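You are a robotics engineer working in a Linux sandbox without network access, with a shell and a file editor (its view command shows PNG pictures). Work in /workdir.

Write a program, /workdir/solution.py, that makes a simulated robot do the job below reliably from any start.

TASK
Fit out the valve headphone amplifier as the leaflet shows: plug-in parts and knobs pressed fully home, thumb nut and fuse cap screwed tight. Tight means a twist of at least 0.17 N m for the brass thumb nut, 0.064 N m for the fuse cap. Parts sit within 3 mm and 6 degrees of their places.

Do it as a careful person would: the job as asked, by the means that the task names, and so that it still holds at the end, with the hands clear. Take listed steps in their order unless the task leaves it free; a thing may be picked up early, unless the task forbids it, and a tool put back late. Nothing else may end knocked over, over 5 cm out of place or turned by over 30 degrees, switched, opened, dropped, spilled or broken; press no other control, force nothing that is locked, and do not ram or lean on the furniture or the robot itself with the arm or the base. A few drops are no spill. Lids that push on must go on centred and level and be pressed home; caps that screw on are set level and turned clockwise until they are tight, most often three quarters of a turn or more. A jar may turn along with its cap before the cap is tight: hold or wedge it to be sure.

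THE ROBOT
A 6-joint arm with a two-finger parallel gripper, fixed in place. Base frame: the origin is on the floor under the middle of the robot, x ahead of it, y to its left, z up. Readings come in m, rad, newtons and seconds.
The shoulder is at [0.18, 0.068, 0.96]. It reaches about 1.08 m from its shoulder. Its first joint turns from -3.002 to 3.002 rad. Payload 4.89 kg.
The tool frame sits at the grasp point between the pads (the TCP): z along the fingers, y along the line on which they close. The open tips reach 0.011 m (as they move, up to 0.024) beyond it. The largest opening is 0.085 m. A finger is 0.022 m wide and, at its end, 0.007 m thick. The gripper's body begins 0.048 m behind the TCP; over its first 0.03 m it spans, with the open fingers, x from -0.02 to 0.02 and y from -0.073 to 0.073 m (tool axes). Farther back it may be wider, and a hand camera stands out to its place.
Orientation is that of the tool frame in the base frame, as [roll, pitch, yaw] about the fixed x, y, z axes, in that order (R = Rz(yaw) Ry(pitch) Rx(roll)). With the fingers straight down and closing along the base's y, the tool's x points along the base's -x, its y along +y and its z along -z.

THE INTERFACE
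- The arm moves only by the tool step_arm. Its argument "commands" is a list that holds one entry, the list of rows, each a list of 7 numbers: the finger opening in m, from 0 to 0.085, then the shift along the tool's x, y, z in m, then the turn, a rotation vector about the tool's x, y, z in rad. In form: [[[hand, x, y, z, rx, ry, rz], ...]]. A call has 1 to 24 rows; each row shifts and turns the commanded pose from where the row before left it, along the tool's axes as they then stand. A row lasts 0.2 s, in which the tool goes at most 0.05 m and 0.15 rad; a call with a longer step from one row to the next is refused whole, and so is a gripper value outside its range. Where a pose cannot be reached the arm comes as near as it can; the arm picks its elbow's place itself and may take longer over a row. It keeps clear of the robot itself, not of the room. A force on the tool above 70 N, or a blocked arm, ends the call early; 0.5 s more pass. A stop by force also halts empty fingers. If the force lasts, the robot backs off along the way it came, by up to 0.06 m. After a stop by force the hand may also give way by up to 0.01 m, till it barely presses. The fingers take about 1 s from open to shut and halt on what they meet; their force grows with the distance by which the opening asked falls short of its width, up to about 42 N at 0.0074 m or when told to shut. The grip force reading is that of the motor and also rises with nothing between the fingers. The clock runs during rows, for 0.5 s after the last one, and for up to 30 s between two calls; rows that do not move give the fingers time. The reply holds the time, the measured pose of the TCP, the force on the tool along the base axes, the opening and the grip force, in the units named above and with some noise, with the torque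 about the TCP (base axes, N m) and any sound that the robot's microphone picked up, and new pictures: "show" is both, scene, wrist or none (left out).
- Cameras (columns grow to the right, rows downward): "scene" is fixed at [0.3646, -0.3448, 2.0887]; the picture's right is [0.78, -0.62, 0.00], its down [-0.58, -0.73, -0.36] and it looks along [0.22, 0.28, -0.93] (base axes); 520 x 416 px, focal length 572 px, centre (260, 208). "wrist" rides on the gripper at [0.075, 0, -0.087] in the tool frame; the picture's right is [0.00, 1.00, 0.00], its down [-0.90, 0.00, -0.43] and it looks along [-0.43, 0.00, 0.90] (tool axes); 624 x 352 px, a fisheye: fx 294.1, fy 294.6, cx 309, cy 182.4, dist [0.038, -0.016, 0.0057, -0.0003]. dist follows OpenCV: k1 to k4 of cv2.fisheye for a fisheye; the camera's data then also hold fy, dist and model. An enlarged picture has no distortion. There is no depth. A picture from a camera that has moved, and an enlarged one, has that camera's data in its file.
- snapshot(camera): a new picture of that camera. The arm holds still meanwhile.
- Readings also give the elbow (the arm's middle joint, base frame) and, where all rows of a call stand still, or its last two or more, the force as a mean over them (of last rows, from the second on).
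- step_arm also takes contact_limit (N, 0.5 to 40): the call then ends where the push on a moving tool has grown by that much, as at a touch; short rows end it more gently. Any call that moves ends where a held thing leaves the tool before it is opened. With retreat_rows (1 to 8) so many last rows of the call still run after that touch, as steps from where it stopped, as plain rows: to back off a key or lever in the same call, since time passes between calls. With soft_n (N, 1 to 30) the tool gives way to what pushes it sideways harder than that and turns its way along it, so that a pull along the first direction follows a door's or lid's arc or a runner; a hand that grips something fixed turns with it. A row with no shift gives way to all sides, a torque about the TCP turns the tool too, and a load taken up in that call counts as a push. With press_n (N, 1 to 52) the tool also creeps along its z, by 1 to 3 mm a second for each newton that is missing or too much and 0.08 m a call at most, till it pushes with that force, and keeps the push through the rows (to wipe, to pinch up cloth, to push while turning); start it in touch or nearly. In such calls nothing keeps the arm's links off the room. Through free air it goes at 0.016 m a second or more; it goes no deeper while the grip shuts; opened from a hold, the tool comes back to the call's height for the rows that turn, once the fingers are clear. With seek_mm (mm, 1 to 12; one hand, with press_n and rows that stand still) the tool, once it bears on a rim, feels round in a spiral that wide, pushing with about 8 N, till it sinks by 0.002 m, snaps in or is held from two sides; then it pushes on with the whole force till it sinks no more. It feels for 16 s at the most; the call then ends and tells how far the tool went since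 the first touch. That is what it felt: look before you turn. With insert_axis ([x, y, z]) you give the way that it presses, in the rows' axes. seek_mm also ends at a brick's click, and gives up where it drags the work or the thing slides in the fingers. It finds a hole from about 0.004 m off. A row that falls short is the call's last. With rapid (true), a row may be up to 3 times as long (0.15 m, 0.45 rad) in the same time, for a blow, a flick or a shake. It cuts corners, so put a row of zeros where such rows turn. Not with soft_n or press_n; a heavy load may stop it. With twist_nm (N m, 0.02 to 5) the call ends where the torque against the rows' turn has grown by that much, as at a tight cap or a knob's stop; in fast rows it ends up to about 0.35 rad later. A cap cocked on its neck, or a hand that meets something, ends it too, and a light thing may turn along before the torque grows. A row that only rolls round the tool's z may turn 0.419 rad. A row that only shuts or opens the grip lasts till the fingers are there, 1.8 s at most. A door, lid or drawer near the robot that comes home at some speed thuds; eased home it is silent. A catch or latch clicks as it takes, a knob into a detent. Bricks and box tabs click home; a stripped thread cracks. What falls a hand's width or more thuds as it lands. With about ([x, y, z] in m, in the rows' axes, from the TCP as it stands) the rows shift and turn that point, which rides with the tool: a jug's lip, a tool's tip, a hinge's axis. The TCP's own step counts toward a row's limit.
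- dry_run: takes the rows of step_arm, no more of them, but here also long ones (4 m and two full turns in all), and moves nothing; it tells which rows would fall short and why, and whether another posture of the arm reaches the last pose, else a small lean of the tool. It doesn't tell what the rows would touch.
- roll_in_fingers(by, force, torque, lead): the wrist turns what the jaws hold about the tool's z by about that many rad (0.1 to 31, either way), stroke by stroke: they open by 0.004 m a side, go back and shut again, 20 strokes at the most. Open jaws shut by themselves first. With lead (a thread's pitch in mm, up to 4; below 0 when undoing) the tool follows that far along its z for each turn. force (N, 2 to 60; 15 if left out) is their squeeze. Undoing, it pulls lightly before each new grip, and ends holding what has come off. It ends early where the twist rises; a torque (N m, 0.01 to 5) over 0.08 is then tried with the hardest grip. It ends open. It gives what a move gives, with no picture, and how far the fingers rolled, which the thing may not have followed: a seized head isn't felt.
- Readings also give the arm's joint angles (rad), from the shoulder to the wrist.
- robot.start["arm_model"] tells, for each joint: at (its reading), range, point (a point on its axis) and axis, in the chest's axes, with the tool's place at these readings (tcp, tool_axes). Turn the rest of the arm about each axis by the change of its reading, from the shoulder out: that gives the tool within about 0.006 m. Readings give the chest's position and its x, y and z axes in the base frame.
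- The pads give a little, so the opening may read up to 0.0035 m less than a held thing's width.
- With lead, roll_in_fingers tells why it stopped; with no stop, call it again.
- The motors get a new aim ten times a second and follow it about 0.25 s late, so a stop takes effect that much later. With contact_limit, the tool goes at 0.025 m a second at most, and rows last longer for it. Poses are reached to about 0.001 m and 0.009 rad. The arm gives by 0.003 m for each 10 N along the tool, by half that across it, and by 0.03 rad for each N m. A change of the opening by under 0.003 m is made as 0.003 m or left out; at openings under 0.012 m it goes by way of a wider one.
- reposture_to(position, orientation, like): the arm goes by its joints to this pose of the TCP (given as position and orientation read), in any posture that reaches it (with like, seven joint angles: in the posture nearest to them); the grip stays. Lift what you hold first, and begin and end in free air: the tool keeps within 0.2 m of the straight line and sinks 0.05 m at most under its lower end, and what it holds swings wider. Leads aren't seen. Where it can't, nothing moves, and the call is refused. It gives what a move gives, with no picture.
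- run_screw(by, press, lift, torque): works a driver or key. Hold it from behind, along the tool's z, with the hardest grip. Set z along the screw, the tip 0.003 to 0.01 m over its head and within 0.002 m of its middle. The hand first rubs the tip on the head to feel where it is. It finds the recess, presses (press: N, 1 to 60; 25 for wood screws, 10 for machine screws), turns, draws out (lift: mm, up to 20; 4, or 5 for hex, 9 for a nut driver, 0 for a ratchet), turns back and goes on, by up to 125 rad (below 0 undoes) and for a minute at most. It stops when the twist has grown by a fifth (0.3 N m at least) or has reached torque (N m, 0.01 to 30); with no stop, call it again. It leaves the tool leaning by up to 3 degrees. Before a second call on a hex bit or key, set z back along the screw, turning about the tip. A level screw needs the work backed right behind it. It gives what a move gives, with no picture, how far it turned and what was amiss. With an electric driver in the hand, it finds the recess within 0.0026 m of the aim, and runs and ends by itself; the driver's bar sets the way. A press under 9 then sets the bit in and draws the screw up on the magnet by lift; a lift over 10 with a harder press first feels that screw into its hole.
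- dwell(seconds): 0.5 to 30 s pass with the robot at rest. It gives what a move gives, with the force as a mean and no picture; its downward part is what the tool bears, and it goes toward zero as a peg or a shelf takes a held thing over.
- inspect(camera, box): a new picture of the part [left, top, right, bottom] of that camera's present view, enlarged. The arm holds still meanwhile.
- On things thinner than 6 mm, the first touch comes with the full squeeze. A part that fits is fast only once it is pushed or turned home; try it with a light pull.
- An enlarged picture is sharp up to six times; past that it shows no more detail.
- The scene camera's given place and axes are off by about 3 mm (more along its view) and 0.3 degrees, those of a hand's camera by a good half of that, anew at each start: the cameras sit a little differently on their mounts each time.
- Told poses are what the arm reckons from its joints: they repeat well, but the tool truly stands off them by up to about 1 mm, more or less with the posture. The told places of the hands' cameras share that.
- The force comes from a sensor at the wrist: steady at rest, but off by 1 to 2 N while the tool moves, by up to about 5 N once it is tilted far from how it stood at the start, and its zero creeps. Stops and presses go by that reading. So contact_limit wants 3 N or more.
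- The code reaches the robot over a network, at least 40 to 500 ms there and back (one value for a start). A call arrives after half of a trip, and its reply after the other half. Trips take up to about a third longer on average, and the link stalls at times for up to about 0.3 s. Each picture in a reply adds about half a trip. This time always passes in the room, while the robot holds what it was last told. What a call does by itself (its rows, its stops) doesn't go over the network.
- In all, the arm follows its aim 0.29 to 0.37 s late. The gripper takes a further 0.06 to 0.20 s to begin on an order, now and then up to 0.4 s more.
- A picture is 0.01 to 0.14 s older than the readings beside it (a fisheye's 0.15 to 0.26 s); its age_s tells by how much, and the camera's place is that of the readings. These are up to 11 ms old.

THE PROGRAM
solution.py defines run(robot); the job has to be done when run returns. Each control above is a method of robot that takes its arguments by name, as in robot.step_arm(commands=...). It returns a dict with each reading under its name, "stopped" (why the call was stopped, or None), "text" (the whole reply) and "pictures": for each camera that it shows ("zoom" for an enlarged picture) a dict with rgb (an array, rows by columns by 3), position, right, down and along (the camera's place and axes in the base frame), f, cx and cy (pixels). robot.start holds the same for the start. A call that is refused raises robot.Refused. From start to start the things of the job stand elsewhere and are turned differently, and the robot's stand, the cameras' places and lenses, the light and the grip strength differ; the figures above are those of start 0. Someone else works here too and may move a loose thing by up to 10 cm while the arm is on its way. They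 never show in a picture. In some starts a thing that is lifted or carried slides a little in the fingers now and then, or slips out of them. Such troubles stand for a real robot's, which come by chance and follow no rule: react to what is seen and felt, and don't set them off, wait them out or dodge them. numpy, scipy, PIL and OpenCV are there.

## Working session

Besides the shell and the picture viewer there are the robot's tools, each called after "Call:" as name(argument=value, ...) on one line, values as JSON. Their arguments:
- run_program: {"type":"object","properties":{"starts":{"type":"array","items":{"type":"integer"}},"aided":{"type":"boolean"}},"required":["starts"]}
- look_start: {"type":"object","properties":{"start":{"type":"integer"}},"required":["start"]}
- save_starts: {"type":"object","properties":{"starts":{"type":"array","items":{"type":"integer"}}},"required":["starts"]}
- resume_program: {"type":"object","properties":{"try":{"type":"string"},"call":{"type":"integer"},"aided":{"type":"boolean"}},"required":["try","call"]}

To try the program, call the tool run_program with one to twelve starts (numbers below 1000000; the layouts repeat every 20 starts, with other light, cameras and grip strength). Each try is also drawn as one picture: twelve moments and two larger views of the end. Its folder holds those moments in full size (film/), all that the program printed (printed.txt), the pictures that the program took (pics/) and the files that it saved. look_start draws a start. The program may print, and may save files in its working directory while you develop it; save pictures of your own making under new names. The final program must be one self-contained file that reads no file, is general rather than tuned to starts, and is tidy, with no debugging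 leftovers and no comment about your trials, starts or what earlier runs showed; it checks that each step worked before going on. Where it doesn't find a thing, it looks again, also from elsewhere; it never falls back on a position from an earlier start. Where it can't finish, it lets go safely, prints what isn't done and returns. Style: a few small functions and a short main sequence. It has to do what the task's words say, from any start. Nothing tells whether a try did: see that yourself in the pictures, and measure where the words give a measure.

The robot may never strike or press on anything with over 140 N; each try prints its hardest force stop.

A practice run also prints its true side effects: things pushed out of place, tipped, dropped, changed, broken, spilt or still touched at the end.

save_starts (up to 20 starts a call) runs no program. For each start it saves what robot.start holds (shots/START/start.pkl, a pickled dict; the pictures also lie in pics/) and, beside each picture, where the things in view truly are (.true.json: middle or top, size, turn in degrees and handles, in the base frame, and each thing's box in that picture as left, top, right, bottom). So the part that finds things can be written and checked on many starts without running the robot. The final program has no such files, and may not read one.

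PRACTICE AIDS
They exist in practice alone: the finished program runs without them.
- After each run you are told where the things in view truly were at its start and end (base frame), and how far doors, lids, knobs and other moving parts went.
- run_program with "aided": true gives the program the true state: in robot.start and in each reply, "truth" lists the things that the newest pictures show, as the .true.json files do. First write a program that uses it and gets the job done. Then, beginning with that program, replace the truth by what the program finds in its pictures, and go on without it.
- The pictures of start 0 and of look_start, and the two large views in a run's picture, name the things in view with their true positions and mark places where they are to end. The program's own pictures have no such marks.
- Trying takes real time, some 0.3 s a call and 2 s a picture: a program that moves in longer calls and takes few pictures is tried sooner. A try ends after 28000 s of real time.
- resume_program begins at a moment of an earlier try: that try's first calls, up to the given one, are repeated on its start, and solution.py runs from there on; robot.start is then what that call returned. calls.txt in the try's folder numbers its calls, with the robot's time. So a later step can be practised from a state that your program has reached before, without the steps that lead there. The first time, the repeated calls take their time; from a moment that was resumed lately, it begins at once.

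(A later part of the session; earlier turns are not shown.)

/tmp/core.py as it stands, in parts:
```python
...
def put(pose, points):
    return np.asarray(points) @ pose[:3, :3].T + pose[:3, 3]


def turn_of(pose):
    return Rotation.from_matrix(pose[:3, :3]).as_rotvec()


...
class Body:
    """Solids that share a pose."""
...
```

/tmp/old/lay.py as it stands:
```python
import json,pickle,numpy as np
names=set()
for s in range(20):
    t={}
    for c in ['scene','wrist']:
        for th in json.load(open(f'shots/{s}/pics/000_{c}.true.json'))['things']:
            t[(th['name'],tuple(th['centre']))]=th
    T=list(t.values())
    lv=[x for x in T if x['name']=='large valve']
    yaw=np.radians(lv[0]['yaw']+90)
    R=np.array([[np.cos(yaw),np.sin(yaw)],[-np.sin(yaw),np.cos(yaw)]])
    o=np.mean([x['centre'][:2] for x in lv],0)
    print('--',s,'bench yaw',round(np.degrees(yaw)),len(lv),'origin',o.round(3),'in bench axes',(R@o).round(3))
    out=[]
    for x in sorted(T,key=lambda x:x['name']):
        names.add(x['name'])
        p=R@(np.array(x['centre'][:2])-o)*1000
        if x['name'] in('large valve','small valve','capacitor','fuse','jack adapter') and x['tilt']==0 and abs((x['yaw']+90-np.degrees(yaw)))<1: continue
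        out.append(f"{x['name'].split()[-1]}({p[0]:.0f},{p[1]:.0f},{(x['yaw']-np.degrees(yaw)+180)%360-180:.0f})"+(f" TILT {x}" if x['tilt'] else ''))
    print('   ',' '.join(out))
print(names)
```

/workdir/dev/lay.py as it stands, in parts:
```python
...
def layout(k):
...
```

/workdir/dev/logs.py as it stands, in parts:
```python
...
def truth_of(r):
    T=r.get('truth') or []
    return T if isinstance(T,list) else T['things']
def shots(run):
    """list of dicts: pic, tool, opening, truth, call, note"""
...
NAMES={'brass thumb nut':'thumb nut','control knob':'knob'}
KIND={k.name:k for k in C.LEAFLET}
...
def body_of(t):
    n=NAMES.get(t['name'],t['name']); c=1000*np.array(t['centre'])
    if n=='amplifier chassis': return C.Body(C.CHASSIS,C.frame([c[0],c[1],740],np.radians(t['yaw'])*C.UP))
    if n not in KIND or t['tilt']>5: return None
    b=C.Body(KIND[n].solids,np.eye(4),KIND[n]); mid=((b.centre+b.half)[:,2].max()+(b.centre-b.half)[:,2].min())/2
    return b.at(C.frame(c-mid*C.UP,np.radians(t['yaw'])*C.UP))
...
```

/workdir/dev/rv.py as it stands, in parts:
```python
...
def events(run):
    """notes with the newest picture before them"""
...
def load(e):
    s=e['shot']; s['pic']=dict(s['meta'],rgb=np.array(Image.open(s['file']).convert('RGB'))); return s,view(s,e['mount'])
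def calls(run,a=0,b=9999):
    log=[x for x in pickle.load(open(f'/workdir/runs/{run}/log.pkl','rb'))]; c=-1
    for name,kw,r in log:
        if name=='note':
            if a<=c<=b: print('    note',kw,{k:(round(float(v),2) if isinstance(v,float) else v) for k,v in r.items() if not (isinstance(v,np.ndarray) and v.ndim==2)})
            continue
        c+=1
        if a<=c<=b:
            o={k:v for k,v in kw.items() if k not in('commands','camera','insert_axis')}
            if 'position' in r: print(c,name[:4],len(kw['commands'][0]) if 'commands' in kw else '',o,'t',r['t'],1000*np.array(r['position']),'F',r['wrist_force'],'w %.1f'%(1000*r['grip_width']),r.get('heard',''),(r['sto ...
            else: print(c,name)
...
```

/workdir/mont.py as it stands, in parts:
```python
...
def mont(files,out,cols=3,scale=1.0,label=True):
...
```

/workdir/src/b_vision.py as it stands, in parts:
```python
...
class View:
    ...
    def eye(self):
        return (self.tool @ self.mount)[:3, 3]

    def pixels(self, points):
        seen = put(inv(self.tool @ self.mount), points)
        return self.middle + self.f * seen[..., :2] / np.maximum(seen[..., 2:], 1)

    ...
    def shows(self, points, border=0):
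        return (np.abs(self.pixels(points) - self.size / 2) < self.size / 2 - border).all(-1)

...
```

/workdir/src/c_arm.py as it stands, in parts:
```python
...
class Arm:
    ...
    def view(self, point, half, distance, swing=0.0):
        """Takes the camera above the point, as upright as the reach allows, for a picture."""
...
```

```bash
cd /workdir/dev; ls ../runs | tail -12; python3 sm.py 013_start41 013_start43 013_start45 013_start46; python3 rv.py 013_start45 15 60
```

```text
010_start30
010_start31
010_start33
010_start35
011_start40
011_start42
012_start40
012_start42
013_start41
013_start43
013_start45
013_start46
013_start41

 19 traver p 0 see 0.90 d0 T(-1,0,-0/0) hand 0.92>0.92 y-0.1 z0.3 T(0,0,0/0) ch 0.81 0.1,-0.2,0.2 gap -0.4 seat 0.5,-0.2,-0.4  done 0.92>0.94 dz-0.0
 34 thunut p 0 see 0.85 d1 T(-0,1,-0/0) hand 0.86>0.88 y-0.1 z-0.3 T(0,1,0/1) ch 0.85 -0.2,-0.4,-0.1 gap 6.5 seat -0.1,0.7,6.5  done 0.77>0.87 dz-1.2
 52 fususe p 7 see 0.86 d1 T(-0,0,0/0) hand 0.88>0.87 y-0.1 z-0.3 T(-0,1,-0/0) ch 0.84 0.3,0.3,0.0 gap 0.5 seat 0.1,0.1,0.5  done 0.75>0.79 dz1.9
 67 fuscap p 0 see 0.89 d2 T(0,0,0/0) hand 0.82>0.82 y-0.1 z-0.2 T(-0,0,0/0) ch 0.85 -0.1,0.3,-0.1 gap 4.0 seat -0.5,-0.2,4.0  done 0.85>0.88 dz0.1
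 83 captor p 0 see 0.92 d1 T(0,1,-0/0) hand 0.61>0.90 y-0.2 z3.3 T(0,-0,-4/0) ch 0.82 -0.4,-0.1,-0.1 gap 10.7 seat 2.8,0.4,-1.0 snap done 0.57>0.92 dz1.6
100 captor p 0 see 0.92 d1 T(-1,1,-0/0) hand 0.64>0.92 y-0.1 z2.9 T(-0,0,-3/0) ch 0.83 0.3,0.1,0.2 gap 8.2 seat 0.7,-0.1,-0.3 snap done 0.91>0.93 dz0.0
116 smalve p 0 see 0.89 d1 T(-1,1,-1/0) hand 0.83>0.83 y-0.2 z-0.1 T(-1,1,-0/0) ch 0.79 -0.8,0.1,-0.1 gap 9.3 seat -1.2,-1.7,-1.2 snap done 0.66>0.82 dz2.2
133 smalve p 0 see 0.90 d1 T(-0,1,-1/0) hand 0.85>0.87 y0.1 z-0.1 T(0,0,-0/0) ch 0.85 0.5,0.1,-0.1 gap 9.0 seat 3.0,-0.3,-0.7 snap done 0.62>0.76 dz2.4
150 valeen p 0 see 0.91 d1 T(0,-0,0/0) hand 0.89>0.89 y-0.2 z0.3 T(-1,0,-0/0) ch 0.83 -0.2,-0.4,0.1 gap 18.8 seat 0.5,-0.8,3.3  done 0.86>0.87 dz0.5
166 valeen p 0 see 0.90 d0 T(-0,0,0/0) hand 0.65>0.93 y-0.4 z2.8 T(-1,-0,-3/0) ch 0.89 0.3,0.1,-0.0 gap 0.4 seat 0.5,0.0,0.4  done 0.87>0.90 dz0.4
182 larlve p 0 see 0.82 d1 T(-0,1,-0/0) hand 0.78>0.78 y-0.0 z-0.6 T(-0,0,0/0) ch 0.84 0.3,-0.2,-0.0 gap 11.1 seat -1.8,0.3,0.8 snap done 0.84>0.81 dz-2.6
199 larlve p 0 see 0.77 d1 T(0,1,-0/0) hand 0.73>0.76 y0.1 z-1.0 T(0,0,-0/0) ch 0.88 -0.3,0.2,0.3 gap 11.1 seat 0.2,0.2,0.1 snap done 0.84>0.84 dz-0.1
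216 knonob p 0 see 0.89 d1 T(-1,0,-0/0) hand 0.50>0.50 y-0.2 z-0.1 T(0,0,5/0) ch 0.79 0.1,-0.6,-0.1 gap 6.5 seat -0.4,-0.4,-4.4  thumb 0.7,0.2,-0.4 snap done 0.63>0.86 dz-1.7
239 knonob p 0 see 0.91 d0 T(-0,1,-0/0) hand 0.82>0.83 y-0.1 z-0.4 T(0,0,0/0) ch 0.82 -0.6,0.2,0.0 gap 11.2 seat 0.0,-0.4,1.6  thumb -0.7,-0.8,-0.3 snap done 0.88>0.88 dz0.2
263 jacter p 0 see 0.95 d1 T(0,1,-0/0) hand 0.81>0.85 y-0.1 z0.6 T(0,1,-1/0) ch 0.84 0.1,0.0,-0.4 gap 16.7 seat -0.2,-0.8,-6.4 snap done 0.64>0.91 dz0.3
013_start43

 19 traver p 0 see 0.91 d1 T(-0,-0,-0/0) hand 0.90>0.90 y-0.1 z-0.2 T(-0,-1,0/0) ch 0.88 -0.4,0.4,-0.0 gap 0.3 seat 0.3,0.3,0.3  done 0.87>0.91 dz-0.5
 34 thunut p 0 see 0.85 d1 T(0,0,-0/0) hand 0.80>0.85 y-0.1 z0.3 T(-1,-0,-0/0) ch 0.89 0.3,-0.3,-0.1 gap 5.7 seat 0.1,-0.2,5.7  done 0.81>0.82 dz-0.1
 52 fususe p 7 see 0.86 d2 T(-0,-0,0/0) hand 0.76>0.80 y-0.3 z-0.4 T(-0,0,0/0) ch 0.85 -0.3,-0.1,0.1 gap 0.4 seat 0.5,0.4,0.4  done 0.71>0.83 dz0.8
 67 fuscap p 0 see 0.89 d1 T(-1,-0,0/0) hand 0.77>0.79 y-0.1 z-0.1 T(-1,-0,0/0) ch 0.86 0.2,0.4,-0.0 gap 3.8 seat 0.1,-0.0,3.8  done 0.87>0.86 dz-0.1
 83 captor p 0 see 0.90 d0 T(-1,1,-0/0) hand 0.81>0.83 y0.0 z0.2 T(-1,-0,-0/0) ch 0.87 0.2,-0.2,0.0 gap 7.1 seat -0.2,-0.7,-0.5 snap done 0.89>0.91 dz-0.0
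 99 captor p 0 see 0.89 d1 T(-1,-0,-0/0) hand 0.63>0.83 y-0.2 z2.8 T(-0,-1,-3/0) ch 0.87 -0.4,0.1,-0.1 gap 7.9 seat -0.3,-0.3,-0.7 snap done 0.87>0.90 dz0.0
115 smalve p 0 see 0.86 d2 T(-1,0,-1/0) hand 0.83>0.83 y0.0 z-0.1 T(-0,-1,-1/1) ch 0.86 0.1,0.2,0.1 gap 10.5 seat 2.5,-2.0,0.3 snap done 0.52>0.74 dz1.0
132 smalve p 0 see 0.84 d0 T(-1,1,-1/0) hand 0.78>0.80 y-0.1 z-0.5 T(-0,-0,-0/0) ch 0.82 -0.3,0.5,-0.2 gap 9.6 seat -1.1,-0.3,-0.2 snap done 0.78>0.82 dz1.0
149 valeen p 0 see 0.90 d1 T(-1,-0,0/0) hand 0.85>0.91 y-0.4 z-0.3 T(-1,-0,-0/1) ch 0.85 -0.5,0.2,0.2 gap 0.2 seat 0.1,-0.5,0.2  done 0.85>0.89 dz1.2
165 valeen p 0 see 0.84 d1 T(-1,0,0/0) hand 0.49>0.87 y-0.2 z3.8 T(-0,1,-3/1) ch 0.84 -0.4,0.0,-0.2 gap -0.4 seat -0.3,-0.6,-0.4  done 0.87>0.88 dz-0.3
181 larlve p 0 see 0.74 d1 T(-1,-1,-0/0) hand 0.71>0.72 y-0.1 z-0.8 T(-1,-1,-0/0) ch 0.85 0.2,0.1,0.1 gap 11.9 seat -1.1,-1.1,0.6 snap done 0.70>0.77 dz1.0
198 larlve p 0 see 0.74 d0 T(-1,-0,-0/0) hand 0.71>0.72 y0.4 z0.1 T(-0,1,-1/0) ch 0.76 -0.2,0.6,-0.1 gap 12.9 seat -1.9,3.3,12.2  thumb -0.8,0.7,-0.9 snap done 0.80>0.82 dz1.2
222 knonob p 0 see 0.91 d0 T(-0,-0,-0/0) hand 0.87>0.86 y-0.1 z-0.3 T(-0,-0,-0/0) ch 0.77 0.2,-0.5,0.0 gap 11.4 seat -0.3,-0.1,1.3  thumb -0.2,0.2,-0.9 snap done 0.87>0.88 dz-0.5
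246 knonob p 0 see 0.88 d2 T(-0,-1,-0/0) hand 0.83>0.85 y-0.1 z-0.1 T(-0,0,-1/0) ch 0.79 -0.0,-0.2,-0.2 gap 1.2 seat -0.4,0.5,0.0 snap done 0.89>0.90 dz-0.5
262 jacter p 0 see 0.94 d1 T(-1,0,-0/0) hand 0.80>0.83 y-0.2 z-0.3 T(-1,-1,0/0) ch 0.83 0.0,0.3,0.3 gap 18.6 seat -0.1,-0.9,-6.6 snap done 0.90>0.94 dz0.1
013_start45

 19 traver p 0 see 0.91 d1 T(-0,0,-0/0) !!the way is blocked
 40 traver p 0 see 0.13 d5 !!it is not where it was
013_start46

 19 traver p 0 see 0.93 d1 T(-1,0,-0/0) hand 0.87>0.92 y-0.2 z-0.5 T(-0,0,-0/0) ch 0.89 0.3,-0.0,-0.1 gap 0.8 seat 0.3,-0.3,0.8  done 0.89>0.90 dz0.4
 34 thunut p 0 see 0.85 d2 T(-0,1,-0/0) hand 0.84>0.82 y-0.1 z-0.2 T(0,1,-0/0) ch 0.90 -0.3,-0.2,-0.0 gap 6.2 seat 0.4,0.1,6.2  done 0.84>0.86 dz0.3
 52 fususe p 7 see 0.84 d0 T(-0,0,0/0) hand 0.70>0.70 y-0.4 z-0.5 T(-0,-0,-0/0) ch 0.87 0.2,-0.3,0.2 gap 0.4 seat 0.4,-0.0,0.4  done 0.78>0.78 dz-0.2
 67 fuscap p 0 see 0.84 d1 T(0,1,0/0) hand 0.78>0.83 y-0.1 z0.5 T(-1,1,0/0) ch 0.87 0.1,0.3,-0.1 gap 3.3 seat 0.5,0.0,3.3  done 0.87>0.88 dz-0.2
 83 captor p 0 see 0.92 d0 T(-0,0,-0/0) hand 0.88>0.87 y-0.0 z-0.2 T(-0,0,-0/0) ch 0.87 -0.5,-0.3,0.1 gap 10.5 seat 1.5,0.7,0.5 snap done 0.69>0.92 dz0.8
100 captor p 0 see 0.93 d0 T(-0,0,-0/0) hand 0.87>0.87 y-0.2 z-0.4 T(-0,1,-0/0) ch 0.90 0.1,-0.0,-0.1 gap 10.2 seat 2.3,1.0,0.7 snap done 0.68>0.92 dz3.5
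117 smalve p 0 see 0.89 d0 T(-0,0,-1/0) hand 0.81>0.84 y-0.1 z-0.6 T(-0,0,-1/0) ch 0.87 -0.3,-0.0,0.1 gap 9.7 seat 3.1,0.4,-0.2 snap done 0.58>0.79 dz0.3
134 smalve p 0 see 0.88 d2 T(-0,0,-1/0) hand 0.79>0.87 y-0.2 z-1.0 T(-0,0,-0/0) ch 0.87 -0.5,0.3,-0.2 gap 11.0 seat 0.7,-0.7,0.8 snap done 0.78>0.83 dz1.5
151 valeen p 0 see 0.90 d1 T(0,1,0/0) hand 0.91>0.92 y-0.0 z0.3 T(0,1,0/0) ch 0.87 -0.4,-0.3,0.3 gap -0.4 seat 0.2,0.5,-0.4  done 0.82>0.92 dz-0.7
167 valeen p 0 see 0.88 d0 T(-1,0,0/0) hand 0.88>0.89 y-0.3 z-0.3 T(0,0,-1/0) ch 0.89 -0.8,0.2,-0.2 gap 0.2 seat 0.3,-0.1,0.1  done 0.88>0.89 dz-0.4
183 larlve p 0 see 0.68 d2 T(-2,0,-0/0) hand 0.75>0.73 y-0.4 z0.5 T(-2,0,-1/0) ch 0.89 0.1,0.1,0.1 gap 12.6 seat 2.7,-0.5,-0.3 snap done 0.76>0.79 dz1.1
200 larlve p 0 see 0.71 d0 T(0,1,-0/0) hand 0.75>0.76 y0.4 z-0.9 T(-0,0,0/1) ch 0.91 -0.1,-0.2,-0.1 gap 12.7 seat -0.3,-0.6,0.1 snap done 0.80>0.81 dz0.6
217 knonob p 0 see 0.88 d0 T(0,1,-0/0) hand 0.79>0.83 y-0.3 z-0.5 T(0,1,-0/0) ch 0.82 0.5,0.0,0.1 gap 11.4 seat -0.3,0.2,0.4 snap done 0.91>0.90 dz0.0
234 knonob p 7 see 0.93 d1 T(-0,0,-0/0) hand 0.79>0.87 y-0.2 z0.3 T(-0,0,-0/0) ch 0.82 -0.0,-0.0,-0.1 gap 1.0 seat 0.4,0.0,0.9  thumb 1.0,-0.1,-0.5 snap done 0.87>0.90 dz-0.5
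258 jacter p 0 see 0.90 d1 T(-0,0,-0/0) hand 0.86>0.86 y-0.1 z0.1 T(-1,0,-1/0) ch 0.84 0.6,0.2,0.1 gap 17.4 seat -0.0,-1.1,-5.5 snap done 0.46>0.95 dz-0.7
15 step 12 {} t 26.7 [753.9   9.7 922.5] F [-0.3, 0.3, 0.3] w 85.2  
16 inspect
17 step 24 {} t 32.2 [752.9  35.1 922.6] F [0.0, -0.3, 0.0] w 85.2  
18 step 3 {} t 33.5 [752.6  37.3 922.6] F [0.3, -0.2, 0.1] w 85.2  
19 inspect
    note found {'name': 'transformer cover', 'score': 0.62}
    note found {'name': 'valve screen', 'score': 0.81}
    note found {'name': 'valve screen', 'score': 0.63}
    note found {'name': 'large valve', 'score': 0.68}
    note found {'name': 'large valve', 'score': 0.55}
    note found {'name': 'knob', 'score': 0.87}
    note found {'name': 'knob', 'score': 0.77}
    note found {'name': 'thumb nut', 'score': 0.86}
    note found {'name': 'capacitor', 'score': 0.88}
    note found {'name': 'capacitor', 'score': 0.88}
    note found {'name': 'fuse cap', 'score': 0.84}
    note found {'name': 'small valve', 'score': 0.81}
    note found {'name': 'small valve', 'score': 0.8}
    note found {'name': 'jack adapter', 'score': 0.79}
    note found {'name': 'fuse', 'score': 0.71}
    note plan {'name': 'transformer cover', 'cost': 5.53}
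20 step 11 {} t 63.0 [616.5 201.8 847.9] F [0.3, 0.3, 0.1] w 68.3  
21 inspect
    note pick {'name': 'transformer cover', 'score': np.float32(0.9124809)}
    note fitted {}
22 step 2 {} t 64.5 [615.4 202.9 821. ] F [0.4, 0.4, 0.0] w 68.3  
23 step 2 {'contact_limit': 6} t 66.7 [616.2 202.1 787.6] F [0.0, -0.1, 0.3] w 68.3  
24 step 3 {} t 68.5 [616.3 202.2 787.7] F [-0.1, -0.4, 0.3] w 55.9  
25 step 4 {} t 70.0 [616.2 202.2 807.5] F [-0.3, 0.2, -1.3] w 55.9  
26 step 24 {} t 72.3 [617.  201.  925.6] F [-0.2, 0.1, -0.3] w 20.7 thud stopped in row 5: the held thing left the tool; the commanded pose is now the measured one
    note trouble {'name': 'transformer cover', 'what': 'the way is blocked'}
27 step 3 {} t 74.6 [617.4 201.2 925.6] F [0.0, 0.1, -0.8] w 68.3 thud 
28 step 3 {} t 75.8 [616.7 201.1 999.9] F [0.1, 0.1, -0.1] w 68.3  
29 step 8 {} t 78.1 [ 651.   258.8 1024.5] F [0.1, 0.1, -0.1] w 85.2  
30 inspect
31 step 6 {} t 80.1 [ 853.2  251.1 1021.6] F [0.6, 0.3, 0.0] w 85.2  
32 inspect
33 step 7 {} t 83.1 [ 878.3   27.7 1023.8] F [0.1, 0.4, -0.4] w 85.2  
34 inspect
35 step 7 {} t 85.2 [ 877.6 -205.3 1022.3] F [0.1, 0.3, 0.1] w 85.2  
36 inspect
37 step 7 {} t 88.2 [ 647.8 -203.1 1024.3] F [0.0, 0.1, -0.2] w 85.2  
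38 inspect
39 step 7 {} t 90.4 [ 647.4   27.3 1025.2] F [-0.1, 0.5, 0.0] w 85.2  
40 inspect
    note found {'name': 'transformer cover', 'score': 0.4}
    note found {'name': 'valve screen', 'score': 0.83}
    note found {'name': 'valve screen', 'score': 0.6}
    note found {'name': 'large valve', 'score': 0.68}
    note found {'name': 'large valve', 'score': 0.54}
    note found {'name': 'knob', 'score': 0.88}
    note found {'name': 'knob', 'score': 0.79}
    note found {'name': 'thumb nut', 'score': 0.86}
    note found {'name': 'capacitor', 'score': 0.89}
    note found {'name': 'capacitor', 'score': 0.88}
    note found {'name': 'fuse cap', 'score': 0.84}
    note found {'name': 'small valve', 'score': 0.8}
    note found {'name': 'small valve', 'score': 0.79}
    note found {'name': 'jack adapter', 'score': 0.79}
    note found {'name': 'fuse', 'score': 0.72}
    note plan {'name': 'transformer cover', 'cost': 207.49}
41 step 22 {} t 121.8 [891.8 -80.7 848.3] F [0.5, -0.2, -0.4] w 68.3  
42 inspect
    note pick {'name': 'transformer cover', 'score': np.float32(0.1325987)}
    note trouble {'name': 'transformer cover', 'what': 'it is not where it was'}
43 step 5 {} t 123.9 [892.  -80.8 999.8] F [-0.1, 0.1, -0.2] w 68.3  
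44 step 21 {} t 128.8 [ 652.1  257.5 1024.4] F [0.3, -0.2, -0.6] w 85.2  
45 inspect
46 step 6 {} t 130.8 [ 854.2  249.5 1019.7] F [0.1, 0.3, 0.1] w 85.2  
47 inspect
48 step 7 {} t 133.0 [ 877.9   26.1 1024.4] F [0.4, 0.4, -0.5] w 85.2  
49 inspect
50 step 7 {} t 135.1 [ 876.7 -205.9 1022.8] F [0.0, 0.3, -0.1] w 85.2  
51 inspect
52 step 7 {} t 137.3 [ 647.1 -202.  1024.1] F [0.6, -0.1, 0.0] w 85.2  
53 inspect
54 step 7 {} t 139.4 [ 648.4   27.9 1024.1] F [-0.1, -0.4, 0.0] w 85.2  
55 inspect
    note found {'name': 'transformer cover', 'score': 0.48}
    note found {'name': 'valve screen', 'score': 0.82}
    note found {'name': 'valve screen', 'score': 0.57}
    note found {'name': 'large valve', 'score': 0.7}
    note found {'name': 'large valve', 'score': 0.55}
    note found {'name': 'knob', 'score': 0.89}
    note found {'name': 'knob', 'score': 0.78}
    note found {'name': 'thumb nut', 'score': 0.86}
    note found {'name': 'capacitor', 'score': 0.88}
    note found {'name': 'capacitor', 'score': 0.88}
    note found {'name': 'fuse cap', 'score': 0.84}
    note found {'name': 'small valve', 'score': 0.8}
    note found {'name': 'small valve', 'score': 0.79}
    note found {'name': 'jack adapter', 'score': 0.8}
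    note found {'name': 'fuse', 'score': 0.72}
56 step 3 {} t 170.8 [ 647.9   27.8 1084.1] F [0.3, -0.2, -0.3] w 85.2  
```

```bash
cd /workdir/runs/013_start45; ls . film pics | head -80; cat printed.txt | tail -30; python3 - <<'E'
import pickle
log=pickle.load(open('log.pkl','rb')); c=-1
for n,kw,r in log:
    if n=='note': continue
    c+=1
    if c in (25,26): print(c,r['text']); print([[round(x,4) for x in row] for row in kw['commands'][0][:8]])
E
```

```text
.:
calls.txt
film
film.png
log.pkl
pics
printed.txt
solution.py

film:
00_0s.png
01_13s.png
02_27s.png
03_32s.png
04_63s.png
05_75s.png
06_80s.png
07_90s.png
08_122s.png
09_129s.png
10_171s.png
11_171s.png

pics:
000_scene.json
000_scene.png
000_wrist.json
000_wrist.png
002_zoom.json
002_zoom.png
005_zoom.json
005_zoom.png
007_zoom.json
007_zoom.png
009_zoom.json
009_zoom.png
012_zoom.json
012_zoom.png
014_zoom.json
014_zoom.png
016_zoom.json
016_zoom.png
019_zoom.json
019_zoom.png
023_zoom.json
023_zoom.png
026_zoom.json
026_zoom.png
037_zoom.json
037_zoom.png
040_zoom.json
040_zoom.png
042_zoom.json
042_zoom.png
045_zoom.json
045_zoom.png
047_zoom.json
047_zoom.png
050_zoom.json
050_zoom.png
053_zoom.json
053_zoom.png
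057_zoom.json
057_zoom.png
059_zoom.json
059_zoom.png
061_zoom.json
061_zoom.png
063_zoom.json
063_zoom.png
066_zoom.json
066_zoom.png
068_zoom.json
068_zoom.png
transformer cover: the way is blocked
transformer cover: it is not where it was
Not finished: the transformer cover is not fitted
25 t: 70.0
position: [0.6162, 0.2022, 0.8075]
orientation: [3.142, -0.005, -1.85]
wrist_force: [-0.3, 0.2, -1.3]
moment: [-0.01, -0.07, 0.0]
grip_width: 0.0559
grip_force: 31.6
joint angles: [0.122, 0.504, 0.0, 1.871, 2.374, 1.576, -1.169]
elbow: [0.2631, 0.032, 1.3318]
joints allow a turn about the tool's z of: [4.189, -1.745]
chest position: [0.0001, 0.0, 0.96]
chest axes: [[1.0, 0.0, 0.0], [0.0, 1.0, 0.0], [0.0, 0.0, 1.0]]
[[0.0, -0.0, -0.0, -0.0067, 0.0, 0.0, 0.0], [0.0, -0.0, -0.0, -0.0067, 0.0, -0.0, -0.0], [0.0, -0.0, -0.0, -0.0067, 0.0, -0.0, -0.0], [0.0, 0.0, 0.0, 0.0, -0.0, -0.0, -0.0]]
26 t: 72.3
position: [0.617, 0.201, 0.9256]
orientation: [-3.14, -0.004, -1.876]
wrist_force: [-0.2, 0.1, -0.3]
moment: [-0.01, 0.0, 0.02]
grip_width: 0.0207
grip_force: 1.2
joint angles: [0.12, 0.328, 0.0, 1.763, 2.091, 1.576, -1.145]
elbow: [0.195, 0.023, 1.3619]
joints allow a turn about the tool's z of: [4.189, -1.92]
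chest position: [0.0, 0.0, 0.96]
chest axes: [[1.0, 0.0, 0.0002], [0.0, 1.0, 0.0], [-0.0002, 0.0, 1.0]]
heard: thud
stopped in row 5: the held thing left the tool; the commanded pose is now the measured one
[[0.0, -0.0, -0.0, -0.0391, 0.0, -0.0, 0.0], [0.0, -0.0, -0.0, -0.0391, 0.0, -0.0, -0.0], [0.0, -0.0, -0.0, -0.0391, 0.0, -0.0, -0.0], [0.0, 0.0, 0.0, 0.0, -0.0, 0.0, -0.0], [0.0, 0.0042, -0.0079, 0.0, -0.0002, -0.0002, 0.135], [0.0, 0.0031, -0.0084, 0.0, -0.0002, -0.0002, 0.1348], [0.0, 0.002, -0.0087, 0.0, -0.0002, -0.0001, 0.1346], [0.0, 0.0008, -0.0089, -0.0, -0.0003, -0.0001, 0.1344]]
```

View /workdir/runs/013_start45/film.png

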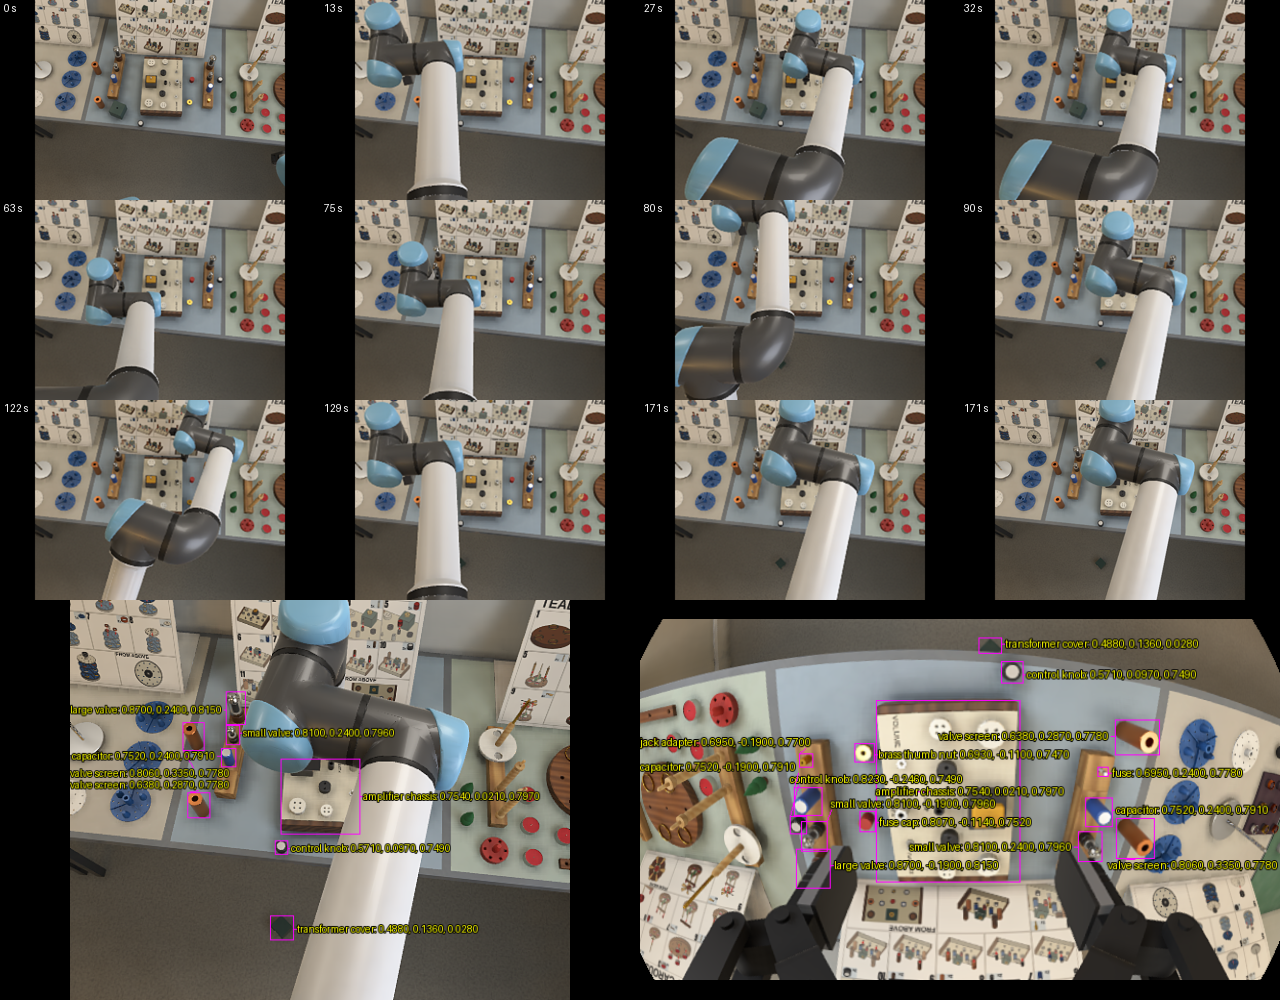

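```bash
cd /workdir/dev; cat ../mont.py; python3 - <<'E'
from rv import *
E=events('013_start46')
ims=[]
for e in E:
    if e['tag']=='pick' and e['name'] in('small valve','large valve','jack adapter','capacitor'):
        s,v=load(e); ims.append(s['pic']['rgb']); print(e['name'],s['pic']['rgb'].shape)
E
ls ../runs/013_start46/film; ls ../shots | head -30; cat lay.py
```

```text
import sys
from PIL import Image, ImageDraw
def mont(files,out,cols=3,scale=1.0,label=True):
    ims=[Image.open(f).convert('RGB') if isinstance(f,str) else Image.fromarray(f) for f in files]
    if scale!=1: ims=[i.resize((int(i.width*scale),int(i.height*scale)),Image.LANCZOS) for i in ims]
    w=max(i.width for i in ims);h=max(i.height for i in ims)
    rows=(len(ims)+cols-1)//cols
    M=Image.new('RGB',(w*cols,h*rows))
    d=ImageDraw.Draw(M)
    for k,i in enumerate(ims):
        M.paste(i,((k%cols)*w,(k//cols)*h))
        if label: d.text(((k%cols)*w+2,(k//cols)*h+2),files[k].split('/')[-1] if isinstance(files[k],str) else str(k),fill=(255,255,0))
    M.save(out)
if __name__=='__main__':
    mont(sys.argv[4:],sys.argv[1],int(sys.argv[2]),float(sys.argv[3]))
capacitor (624, 624, 3)
capacitor (624, 624, 3)
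small valve (624, 624, 3)
small valve (624, 624, 3)
large valve (624, 624, 3)
large valve (624, 624, 3)
jack adapter (624, 624, 3)
00_0s.png
01_23s.png
02_68s.png
03_92s.png
04_109s.png
05_244s.png
06_312s.png
07_420s.png
08_506s.png
09_630s.png
10_741s.png
11_848s.png
0
1
10
11
12
13
14
15
16
17
18
19
2
3
4
5
6
7
8
9
from logs import *
import json
def layout(k):
    T={}
    for f in glob.glob(f'/workdir/shots/{k}/pics/*.true.json'):
        for t in json.load(open(f))['things']: T[(t['name'],tuple(t['centre']))]=t
    T=list(T.values())
    lv=[1000*np.array(t['centre']) for t in T if t['name']=='large valve']
    o=(lv[0]+lv[1])/2; o[2]=740; y=C.unit(lv[0]-lv[1]); x=np.cross(y,C.UP)
    if x@o<0: x,y=-x,-y
    return T,C.frame(o-83*x,C.heading(x)*C.UP)
if __name__=='__main__':
  for k in range(20):
    try: T,B=layout(k)
    except Exception as e: print(k,e); continue
    out=[]
    for t in T:
        p=C.put(np.linalg.inv(B),1000*np.array(t['centre']))
        if t['foot_top_z'][0]<0.742 and (p[0]>90 or abs(p[1])>290) : out.append((t['name'][-6:],*p[:2].round().astype(int).tolist(),int(np.hypot(1000*t['centre'][0]-60,1000*t['centre'][1]))))
    print(k,len(T),int(np.hypot(B[0,3]-60,B[1,3])),out)
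```

```bash
cd /workdir/dev; python3 - <<'E'
from rv import *
E=events('013_start46')
ims=[]
for e in E:
    if e['tag']=='pick' and e['name'] in('small valve','large valve','jack adapter'):
        s,v=load(e); ims.append(s['pic']['rgb'])
S=shots('010_start35')
ims=[ims[1],ims[3],ims[4]]
for s in S:
    for t in s['truth']:
        if t['name']=='capacitor' and t['tilt']>40: print(s['file'],t)
    
mont(ims,'/tmp/m.png',3,0.7)
E
```

```text
/workdir/runs/010_start35/pics/002_zoom.png {'name': 'capacitor', 'centre': [0.652, 0.379, 0.786], 'size': [0.025, 0.025, 0.058], 'yaw': 91.0, 'tilt': 90, 'foot_top_z': [0.772, 0.801]}
/workdir/runs/010_start35/pics/005_zoom.png {'name': 'capacitor', 'centre': [0.652, 0.379, 0.786], 'size': [0.025, 0.025, 0.058], 'yaw': 91.0, 'tilt': 90, 'foot_top_z': [0.772, 0.801]}
/workdir/runs/010_start35/pics/007_zoom.png {'name': 'capacitor', 'centre': [0.652, 0.379, 0.786], 'size': [0.025, 0.025, 0.058], 'yaw': 91.0, 'tilt': 90, 'foot_top_z': [0.772, 0.801]}
/workdir/runs/010_start35/pics/010_zoom.png {'name': 'capacitor', 'centre': [0.652, 0.379, 0.786], 'size': [0.025, 0.025, 0.058], 'yaw': 91.0, 'tilt': 90, 'foot_top_z': [0.772, 0.801]}
/workdir/runs/010_start35/pics/014_zoom.png {'name': 'capacitor', 'centre': [0.652, 0.379, 0.786], 'size': [0.025, 0.025, 0.058], 'yaw': 91.0, 'tilt': 90, 'foot_top_z': [0.772, 0.801]}
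/workdir/runs/010_start35/pics/017_zoom.png {'name': 'capacitor', 'centre': [0.652, 0.379, 0.786], 'size': [0.025, 0.025, 0.058], 'yaw': 91.0, 'tilt': 90, 'foot_top_z': [0.772, 0.801]}
/workdir/runs/010_start35/pics/019_zoom.png {'name': 'capacitor', 'centre': [0.652, 0.379, 0.786], 'size': [0.025, 0.025, 0.058], 'yaw': 91.0, 'tilt': 90, 'foot_top_z': [0.772, 0.801]}
/workdir/runs/010_start35/pics/022_zoom.png {'name': 'capacitor', 'centre': [0.652, 0.379, 0.786], 'size': [0.025, 0.025, 0.058], 'yaw': 91.0, 'tilt': 90, 'foot_top_z': [0.772, 0.801]}
/workdir/runs/010_start35/pics/024_zoom.png {'name': 'capacitor', 'centre': [0.652, 0.379, 0.786], 'size': [0.025, 0.025, 0.058], 'yaw': 91.0, 'tilt': 90, 'foot_top_z': [0.772, 0.801]}
/workdir/runs/010_start35/pics/027_zoom.png {'name': 'capacitor', 'centre': [0.652, 0.379, 0.786], 'size': [0.025, 0.025, 0.058], 'yaw': 91.0, 'tilt': 90, 'foot_top_z': [0.772, 0.801]}
/workdir/runs/010_start35/pics/029_zoom.png {'name': 'capacitor', 'centre': [0.652, 0.379, 0.786], 'size': [0.025, 0.025, 0.058], 'yaw': 91.0, 'tilt': 90, 'foot_top_z': [0.772, 0.801]}
```

View /tmp/m.png

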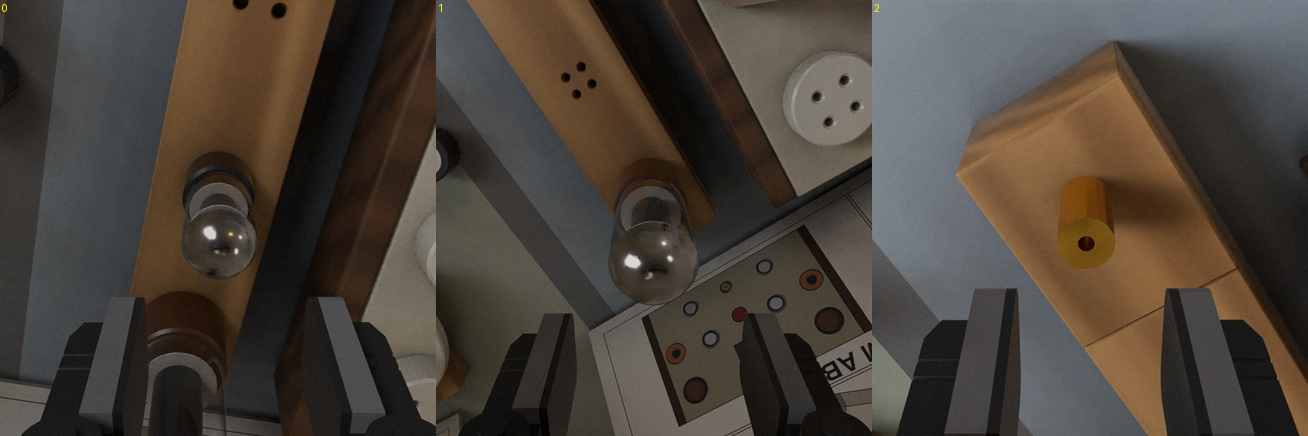

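```bash
cd /workdir/dev; python3 - <<'E'
from rv import *
ims=[]
for r in ('010_start31','010_start33','010_start35'):
    S=shots(r); c=[]
    for s in S:
        for t in s['truth']:
            if t['name']=='capacitor' and t['tilt']>40:
                v=view(s); p=1000*np.array(t['centre'])
                if v.shows(p,40): c.append((v.f/np.linalg.norm(p-v.eye),s,v.pixels(p),t))
    c.sort(key=lambda x:-x[0]); print(r,c[0][3])
    for sc,s,px,t in c[:4]:
        h=int(sc*60); x,y=px.astype(int); im=np.pad(s['pic']['rgb'],((h,h),(h,h),(0,0)))[y:y+2*h,x:x+2*h]
        ims.append(cv2.resize(im,(300,300),interpolation=cv2.INTER_CUBIC))
mont(ims,'/tmp/m.png',4,1)
from lay import layout
for k in range(20):
    T,B=layout(k)
    for t in T:
        if t['tilt']>5: print(k,t,C.put(np.linalg.inv(B),1000*np.array(t['centre'])),np.degrees(C.turn_of(B)[2]),B[:3,3])
E
```

```text
010_start31 {'name': 'capacitor', 'centre': [0.615, -0.357, 0.786], 'size': [0.025, 0.025, 0.058], 'yaw': 158.0, 'tilt': 90, 'foot_top_z': [0.774, 0.799]}
010_start33 {'name': 'capacitor', 'centre': [0.409, 0.603, 0.786], 'size': [0.025, 0.025, 0.058], 'yaw': -14.0, 'tilt': 90, 'foot_top_z': [0.774, 0.799]}
010_start35 {'name': 'capacitor', 'centre': [0.652, 0.379, 0.786], 'size': [0.025, 0.025, 0.058], 'yaw': 91.0, 'tilt': 90, 'foot_top_z': [0.772, 0.801]}
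11 {'name': 'capacitor', 'centre': [0.615, -0.357, 0.786], 'size': [0.025, 0.025, 0.058], 'yaw': 158.0, 'tilt': 90, 'foot_top_z': [0.774, 0.799], 'box': [193, 157, 215, 173]} [-49.24 207.75  46.  ] -44.90591834479809 [ 503.21 -538.91  740.  ]
13 {'name': 'capacitor', 'centre': [0.409, 0.603, 0.786], 'size': [0.025, 0.025, 0.058], 'yaw': -14.0, 'tilt': 90, 'foot_top_z': [0.774, 0.799], 'box': [172, 167, 200, 184]} [-21.65 212.13  46.  ] 45.00000000000001 [574.31 468.31 740.  ]
15 {'name': 'capacitor', 'centre': [0.652, 0.379, 0.786], 'size': [0.025, 0.025, 0.058], 'yaw': 91.0, 'tilt': 90, 'foot_top_z': [0.772, 0.801], 'box': [157, 237, 177, 257]} [-35. 204.  46.] 0.0 [687. 175. 740.]
17 {'name': 'capacitor', 'centre': [0.298, -0.624, 0.786], 'size': [0.025, 0.025, 0.058], 'yaw': -8.0, 'tilt': 90, 'foot_top_z': [0.774, 0.799], 'box': [340, 164, 367, 176]} [ -35.09 -205.77   46.  ] -45.00000000000001 [ 468.31 -503.31  740.  ]
```

View /tmp/m.png

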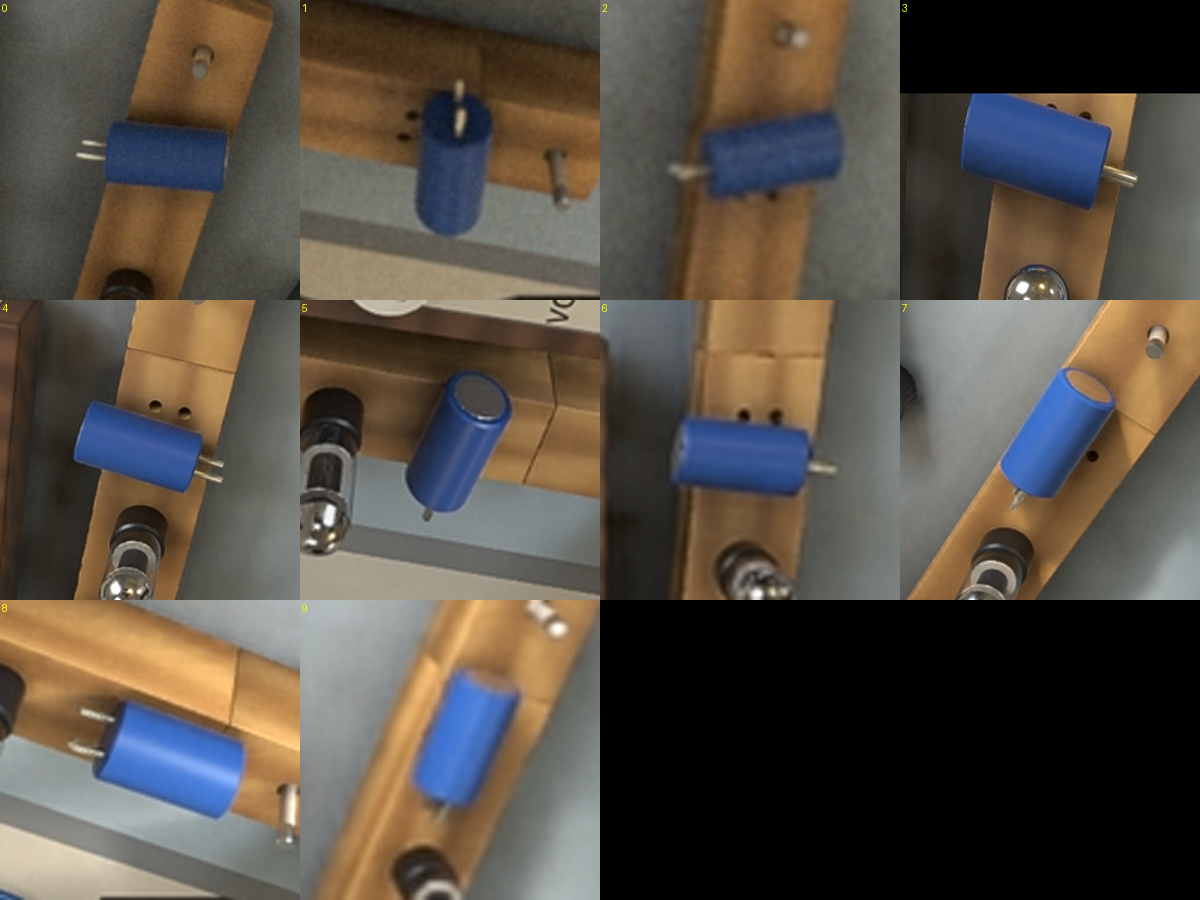

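```bash
cd /workdir/dev; cat > fin.py <<'E'
from rv import *
def final(run):
    log=pickle.load(open(f'/workdir/runs/{run}/log.pkl','rb')); T={}
    for n,kw,r in log:
        if n!='note' and truth_of(r): last=truth_of(r)
    ch=[t for t in last if t['name']=='amplifier chassis'][0]; B=body_of(ch).pose
    out=[]
    for t in last:
        n=NAMES.get(t['name'],t['name'])
        if n in KIND:
            p=C.put(np.linalg.inv(B),1000*np.array(t['centre'])); k=KIND[n]; b=C.Body(k.solids,np.eye(4)); m=(b.top+(b.centre-b.half)[:,2].min())/2
            d=min((p-np.array(q)-m*C.UP for q in k.places),key=np.linalg.norm)
            out.append('%s %s t%d y%d'%(n[:3]+n[-3:],d.round(1),t['tilt'],(t['yaw']-ch['yaw']+45)%90-45))
    print(run,'; '.join(out))
if __name__=='__main__':
    for r in sys.argv[1:]: final(r)
E
python3 fin.py 013_start41 013_start43 013_start46; python3 rv.py 013_start41 216 232 | cut -c1-220;  python3 rv.py 013_start46 92 98 | cut -c1-320
```

```text
013_start41 valeen [-1.1  0.9  0.1] t0 y44; valeen [-0.1 -0.9  0.1] t0 y-14; traver [-0.1  0.  -0.3] t0 y0; fususe [-0.2  0.   0. ] t0 y14; larlve [-0.   1.8 -0.2] t1 y0; smalve [-1.1  0.9  0.2] t1 y0; captor [-1.   0.1 -0.3] t0 y0; knonob [-1.1 -0.1 -0.2] t0 y-43; larlve [-0.  -0.7 -0.2] t0 y0; smalve [-0.2 -1.9  0.2] t1 y0; captor [-0.   0.9 -0.3] t0 y0; knonob [-1.1  0.1 -0.2] t0 y-1; thunut [-0.1  0.  -0. ] t0 y10; fuscap [-0.2  0.   0.2] t0 y40; jacter [-1.1  0.  -0.2] t1 y30
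013_start43 valeen [ 0.7 -0.   0.1] t0 y-30; valeen [0.9 1.1 0.1] t0 y-3; traver [-0.4  0.2 -0.3] t0 y0; fususe [0.2 0.5 0. ] t0 y0; larlve [ 0.7  0.1 -0.2] t1 y0; smalve [0.2 1.9 0.2] t1 y0; captor [ 0.3  0.2 -0.3] t0 y0; knonob [-0.5  0.4 -0.2] t0 y-31; larlve [ 0.3  0.2 -0.2] t0 y0; smalve [-0.1 -0.7  0.2] t0 y0; captor [ 0.3  0.3 -0.3] t0 y0; knonob [-0.3  1.2 -0.2] t0 y26; thunut [ 0.4  0.9 -0. ] t0 y-2; fuscap [0.2 0.5 0.2] t0 y23; jacter [-0.1  1.  -0.2] t1 y30
013_start46 valeen [0.  0.  0.1] t0 y-31; valeen [0.  0.  0.1] t0 y21; traver [ 0.   1.  -0.3] t0 y0; fususe [1. 0. 0.] t0 y0; larlve [ 0.   0.  -0.2] t0 y0; smalve [0.  1.  0.2] t1 y0; captor [0.  0.  0.7] t1 y0; knonob [-0.   0.  -0.2] t0 y14; larlve [ 0.   1.  -0.2] t0 y0; smalve [0.  1.  0.2] t0 y0; captor [ 0.   0.  -0.3] t1 y0; knonob [-0.   0.  -0.2] t0 y27; thunut [ 0.  0. -0.] t0 y-22; fuscap [0.  0.  0.2] t0 y15; jacter [ 1.   0.  -0.2] t1 y29
216 inspect
    note done {'name': 'large valve', 'score': np.float32(0.8432591), 'after': np.float32(0.8424301), 'dz': -0.1}
    note plan {'name': 'knob', 'cost': 24.1}
217 step 11 {} t 696.2 [ 549.3 -182.8  816.6] F [-0.8, 0.6, -0.7] w 37.5  
218 inspect
    note pick {'name': 'knob', 'score': np.float32(0.88568896)}
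    note fitted {}
219 step 2 {} t 697.7 [ 549.1 -182.6  789.2] F [-0.7, -0.1, 0.4] w 37.5  
220 step 2 {'contact_limit': 6} t 699.5 [ 550.2 -183.8  767.7] F [-0.5, 0.7, 0.0] w 37.5  
221 step 3 {} t 701.4 [ 550.2 -183.8  767.7] F [-0.8, 0.3, -0.1] w 25.9  
222 step 4 {} t 702.9 [ 549.9 -183.6  788. ] F [-1.2, 0.4, -0.5] w 25.9  
223 step 16 {} t 707.3 [ 847.2 -187.2  854.4] F [-1.1, -0.4, 0.0] w 25.9  
224 inspect
    note hand {'name': 'knob', 'score': np.float32(0.5017059), 'after': np.float32(0.49986878)}
225 inspect
    note chassis {'score': np.float32(0.7915555), 'point': array([ 846.47, -187.57,  794.  ])}
226 step 2 {} t 709.3 [ 847.1 -188.   838.5] F [-0.8, 0.5, -0.1] w 25.9  
227 step 9 {'contact_limit': 4} t 711.3 [ 847.  -187.8  828.1] F [-1.5, 0.2, -0.1] w 25.9  stopped in row 7: the force on the tool changed by as much as was asked; the commanded pose now lies on the row's line, as far al
    note touch {'gap': 6.47}
228 step 10 {'press_n': 14} t 714.0 [ 846.5 -188.5  817.1] F [-8.9, 2.7, 13.1] w 25.9  
229 step 5 {'press_n': 2} t 715.7 [ 846.5 -188.6  817.2] F [-5.8, 1.6, 2.3] w 25.9  
    note seat {'name': 'knob', 'off': array([-0.44, -0.43, -4.43]), 'heard': ''}
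230 step 3 {} t 717.8 [ 846.4 -188.5  817.4] F [-1.0, 0.6, -0.1] w 38.1  
231 step 4 {} t 719.3 [ 847.  -188.3  865.4] F [-0.8, 0.3, -0.6] w 38.1  
232 step 3 {} t 721.2 [ 847.  -188.3  865.4] F [-0.8, 0.5, -0.7] w 0.0  
92 inspect
    note chassis {'score': np.float32(0.86970985), 'point': array([762.51, -51.26, 805.  ])}
93 step 2 {} t 420.3 [762.7 -50.6 869.3] F [0.0, 0.1, -0.5] w 24.9  
94 step 9 {'contact_limit': 4} t 422.1 [762.4 -50.9 864. ] F [-0.5, 0.5, -0.8] w 24.9  stopped in row 5: the force on the tool changed by as much as was asked; the commanded pose now lies on the row's line, as far along as the tool got
    note touch {'gap': 10.48}
95 step 3 {'press_n': 14, 'seek_mm': 3} t 435.3 [763.2 -49.6 855.5] F [-1.3, -0.8, 0.1] w 24.9  stopped in row 3: it sank and bears again, or is held from two sides; the commanded pose is now the measured one
96 step 10 {'press_n': 30} t 438.1 [762.9 -50.3 853.9] F [-8.2, 1.2, 28.8] w 24.9 snap 
97 step 5 {'press_n': 2} t 439.9 [763.2 -50.2 854. ] F [-4.0, -1.0, 2.8] w 24.9  
    note seat {'name': 'capacitor', 'off': array([1.53, 0.68, 0.48]), 'heard': 'snap'}
98 step 3 {} t 442.4 [763.1 -50.2 854. ] F [-0.2, 0.2, 0.0] w 37.5  
```

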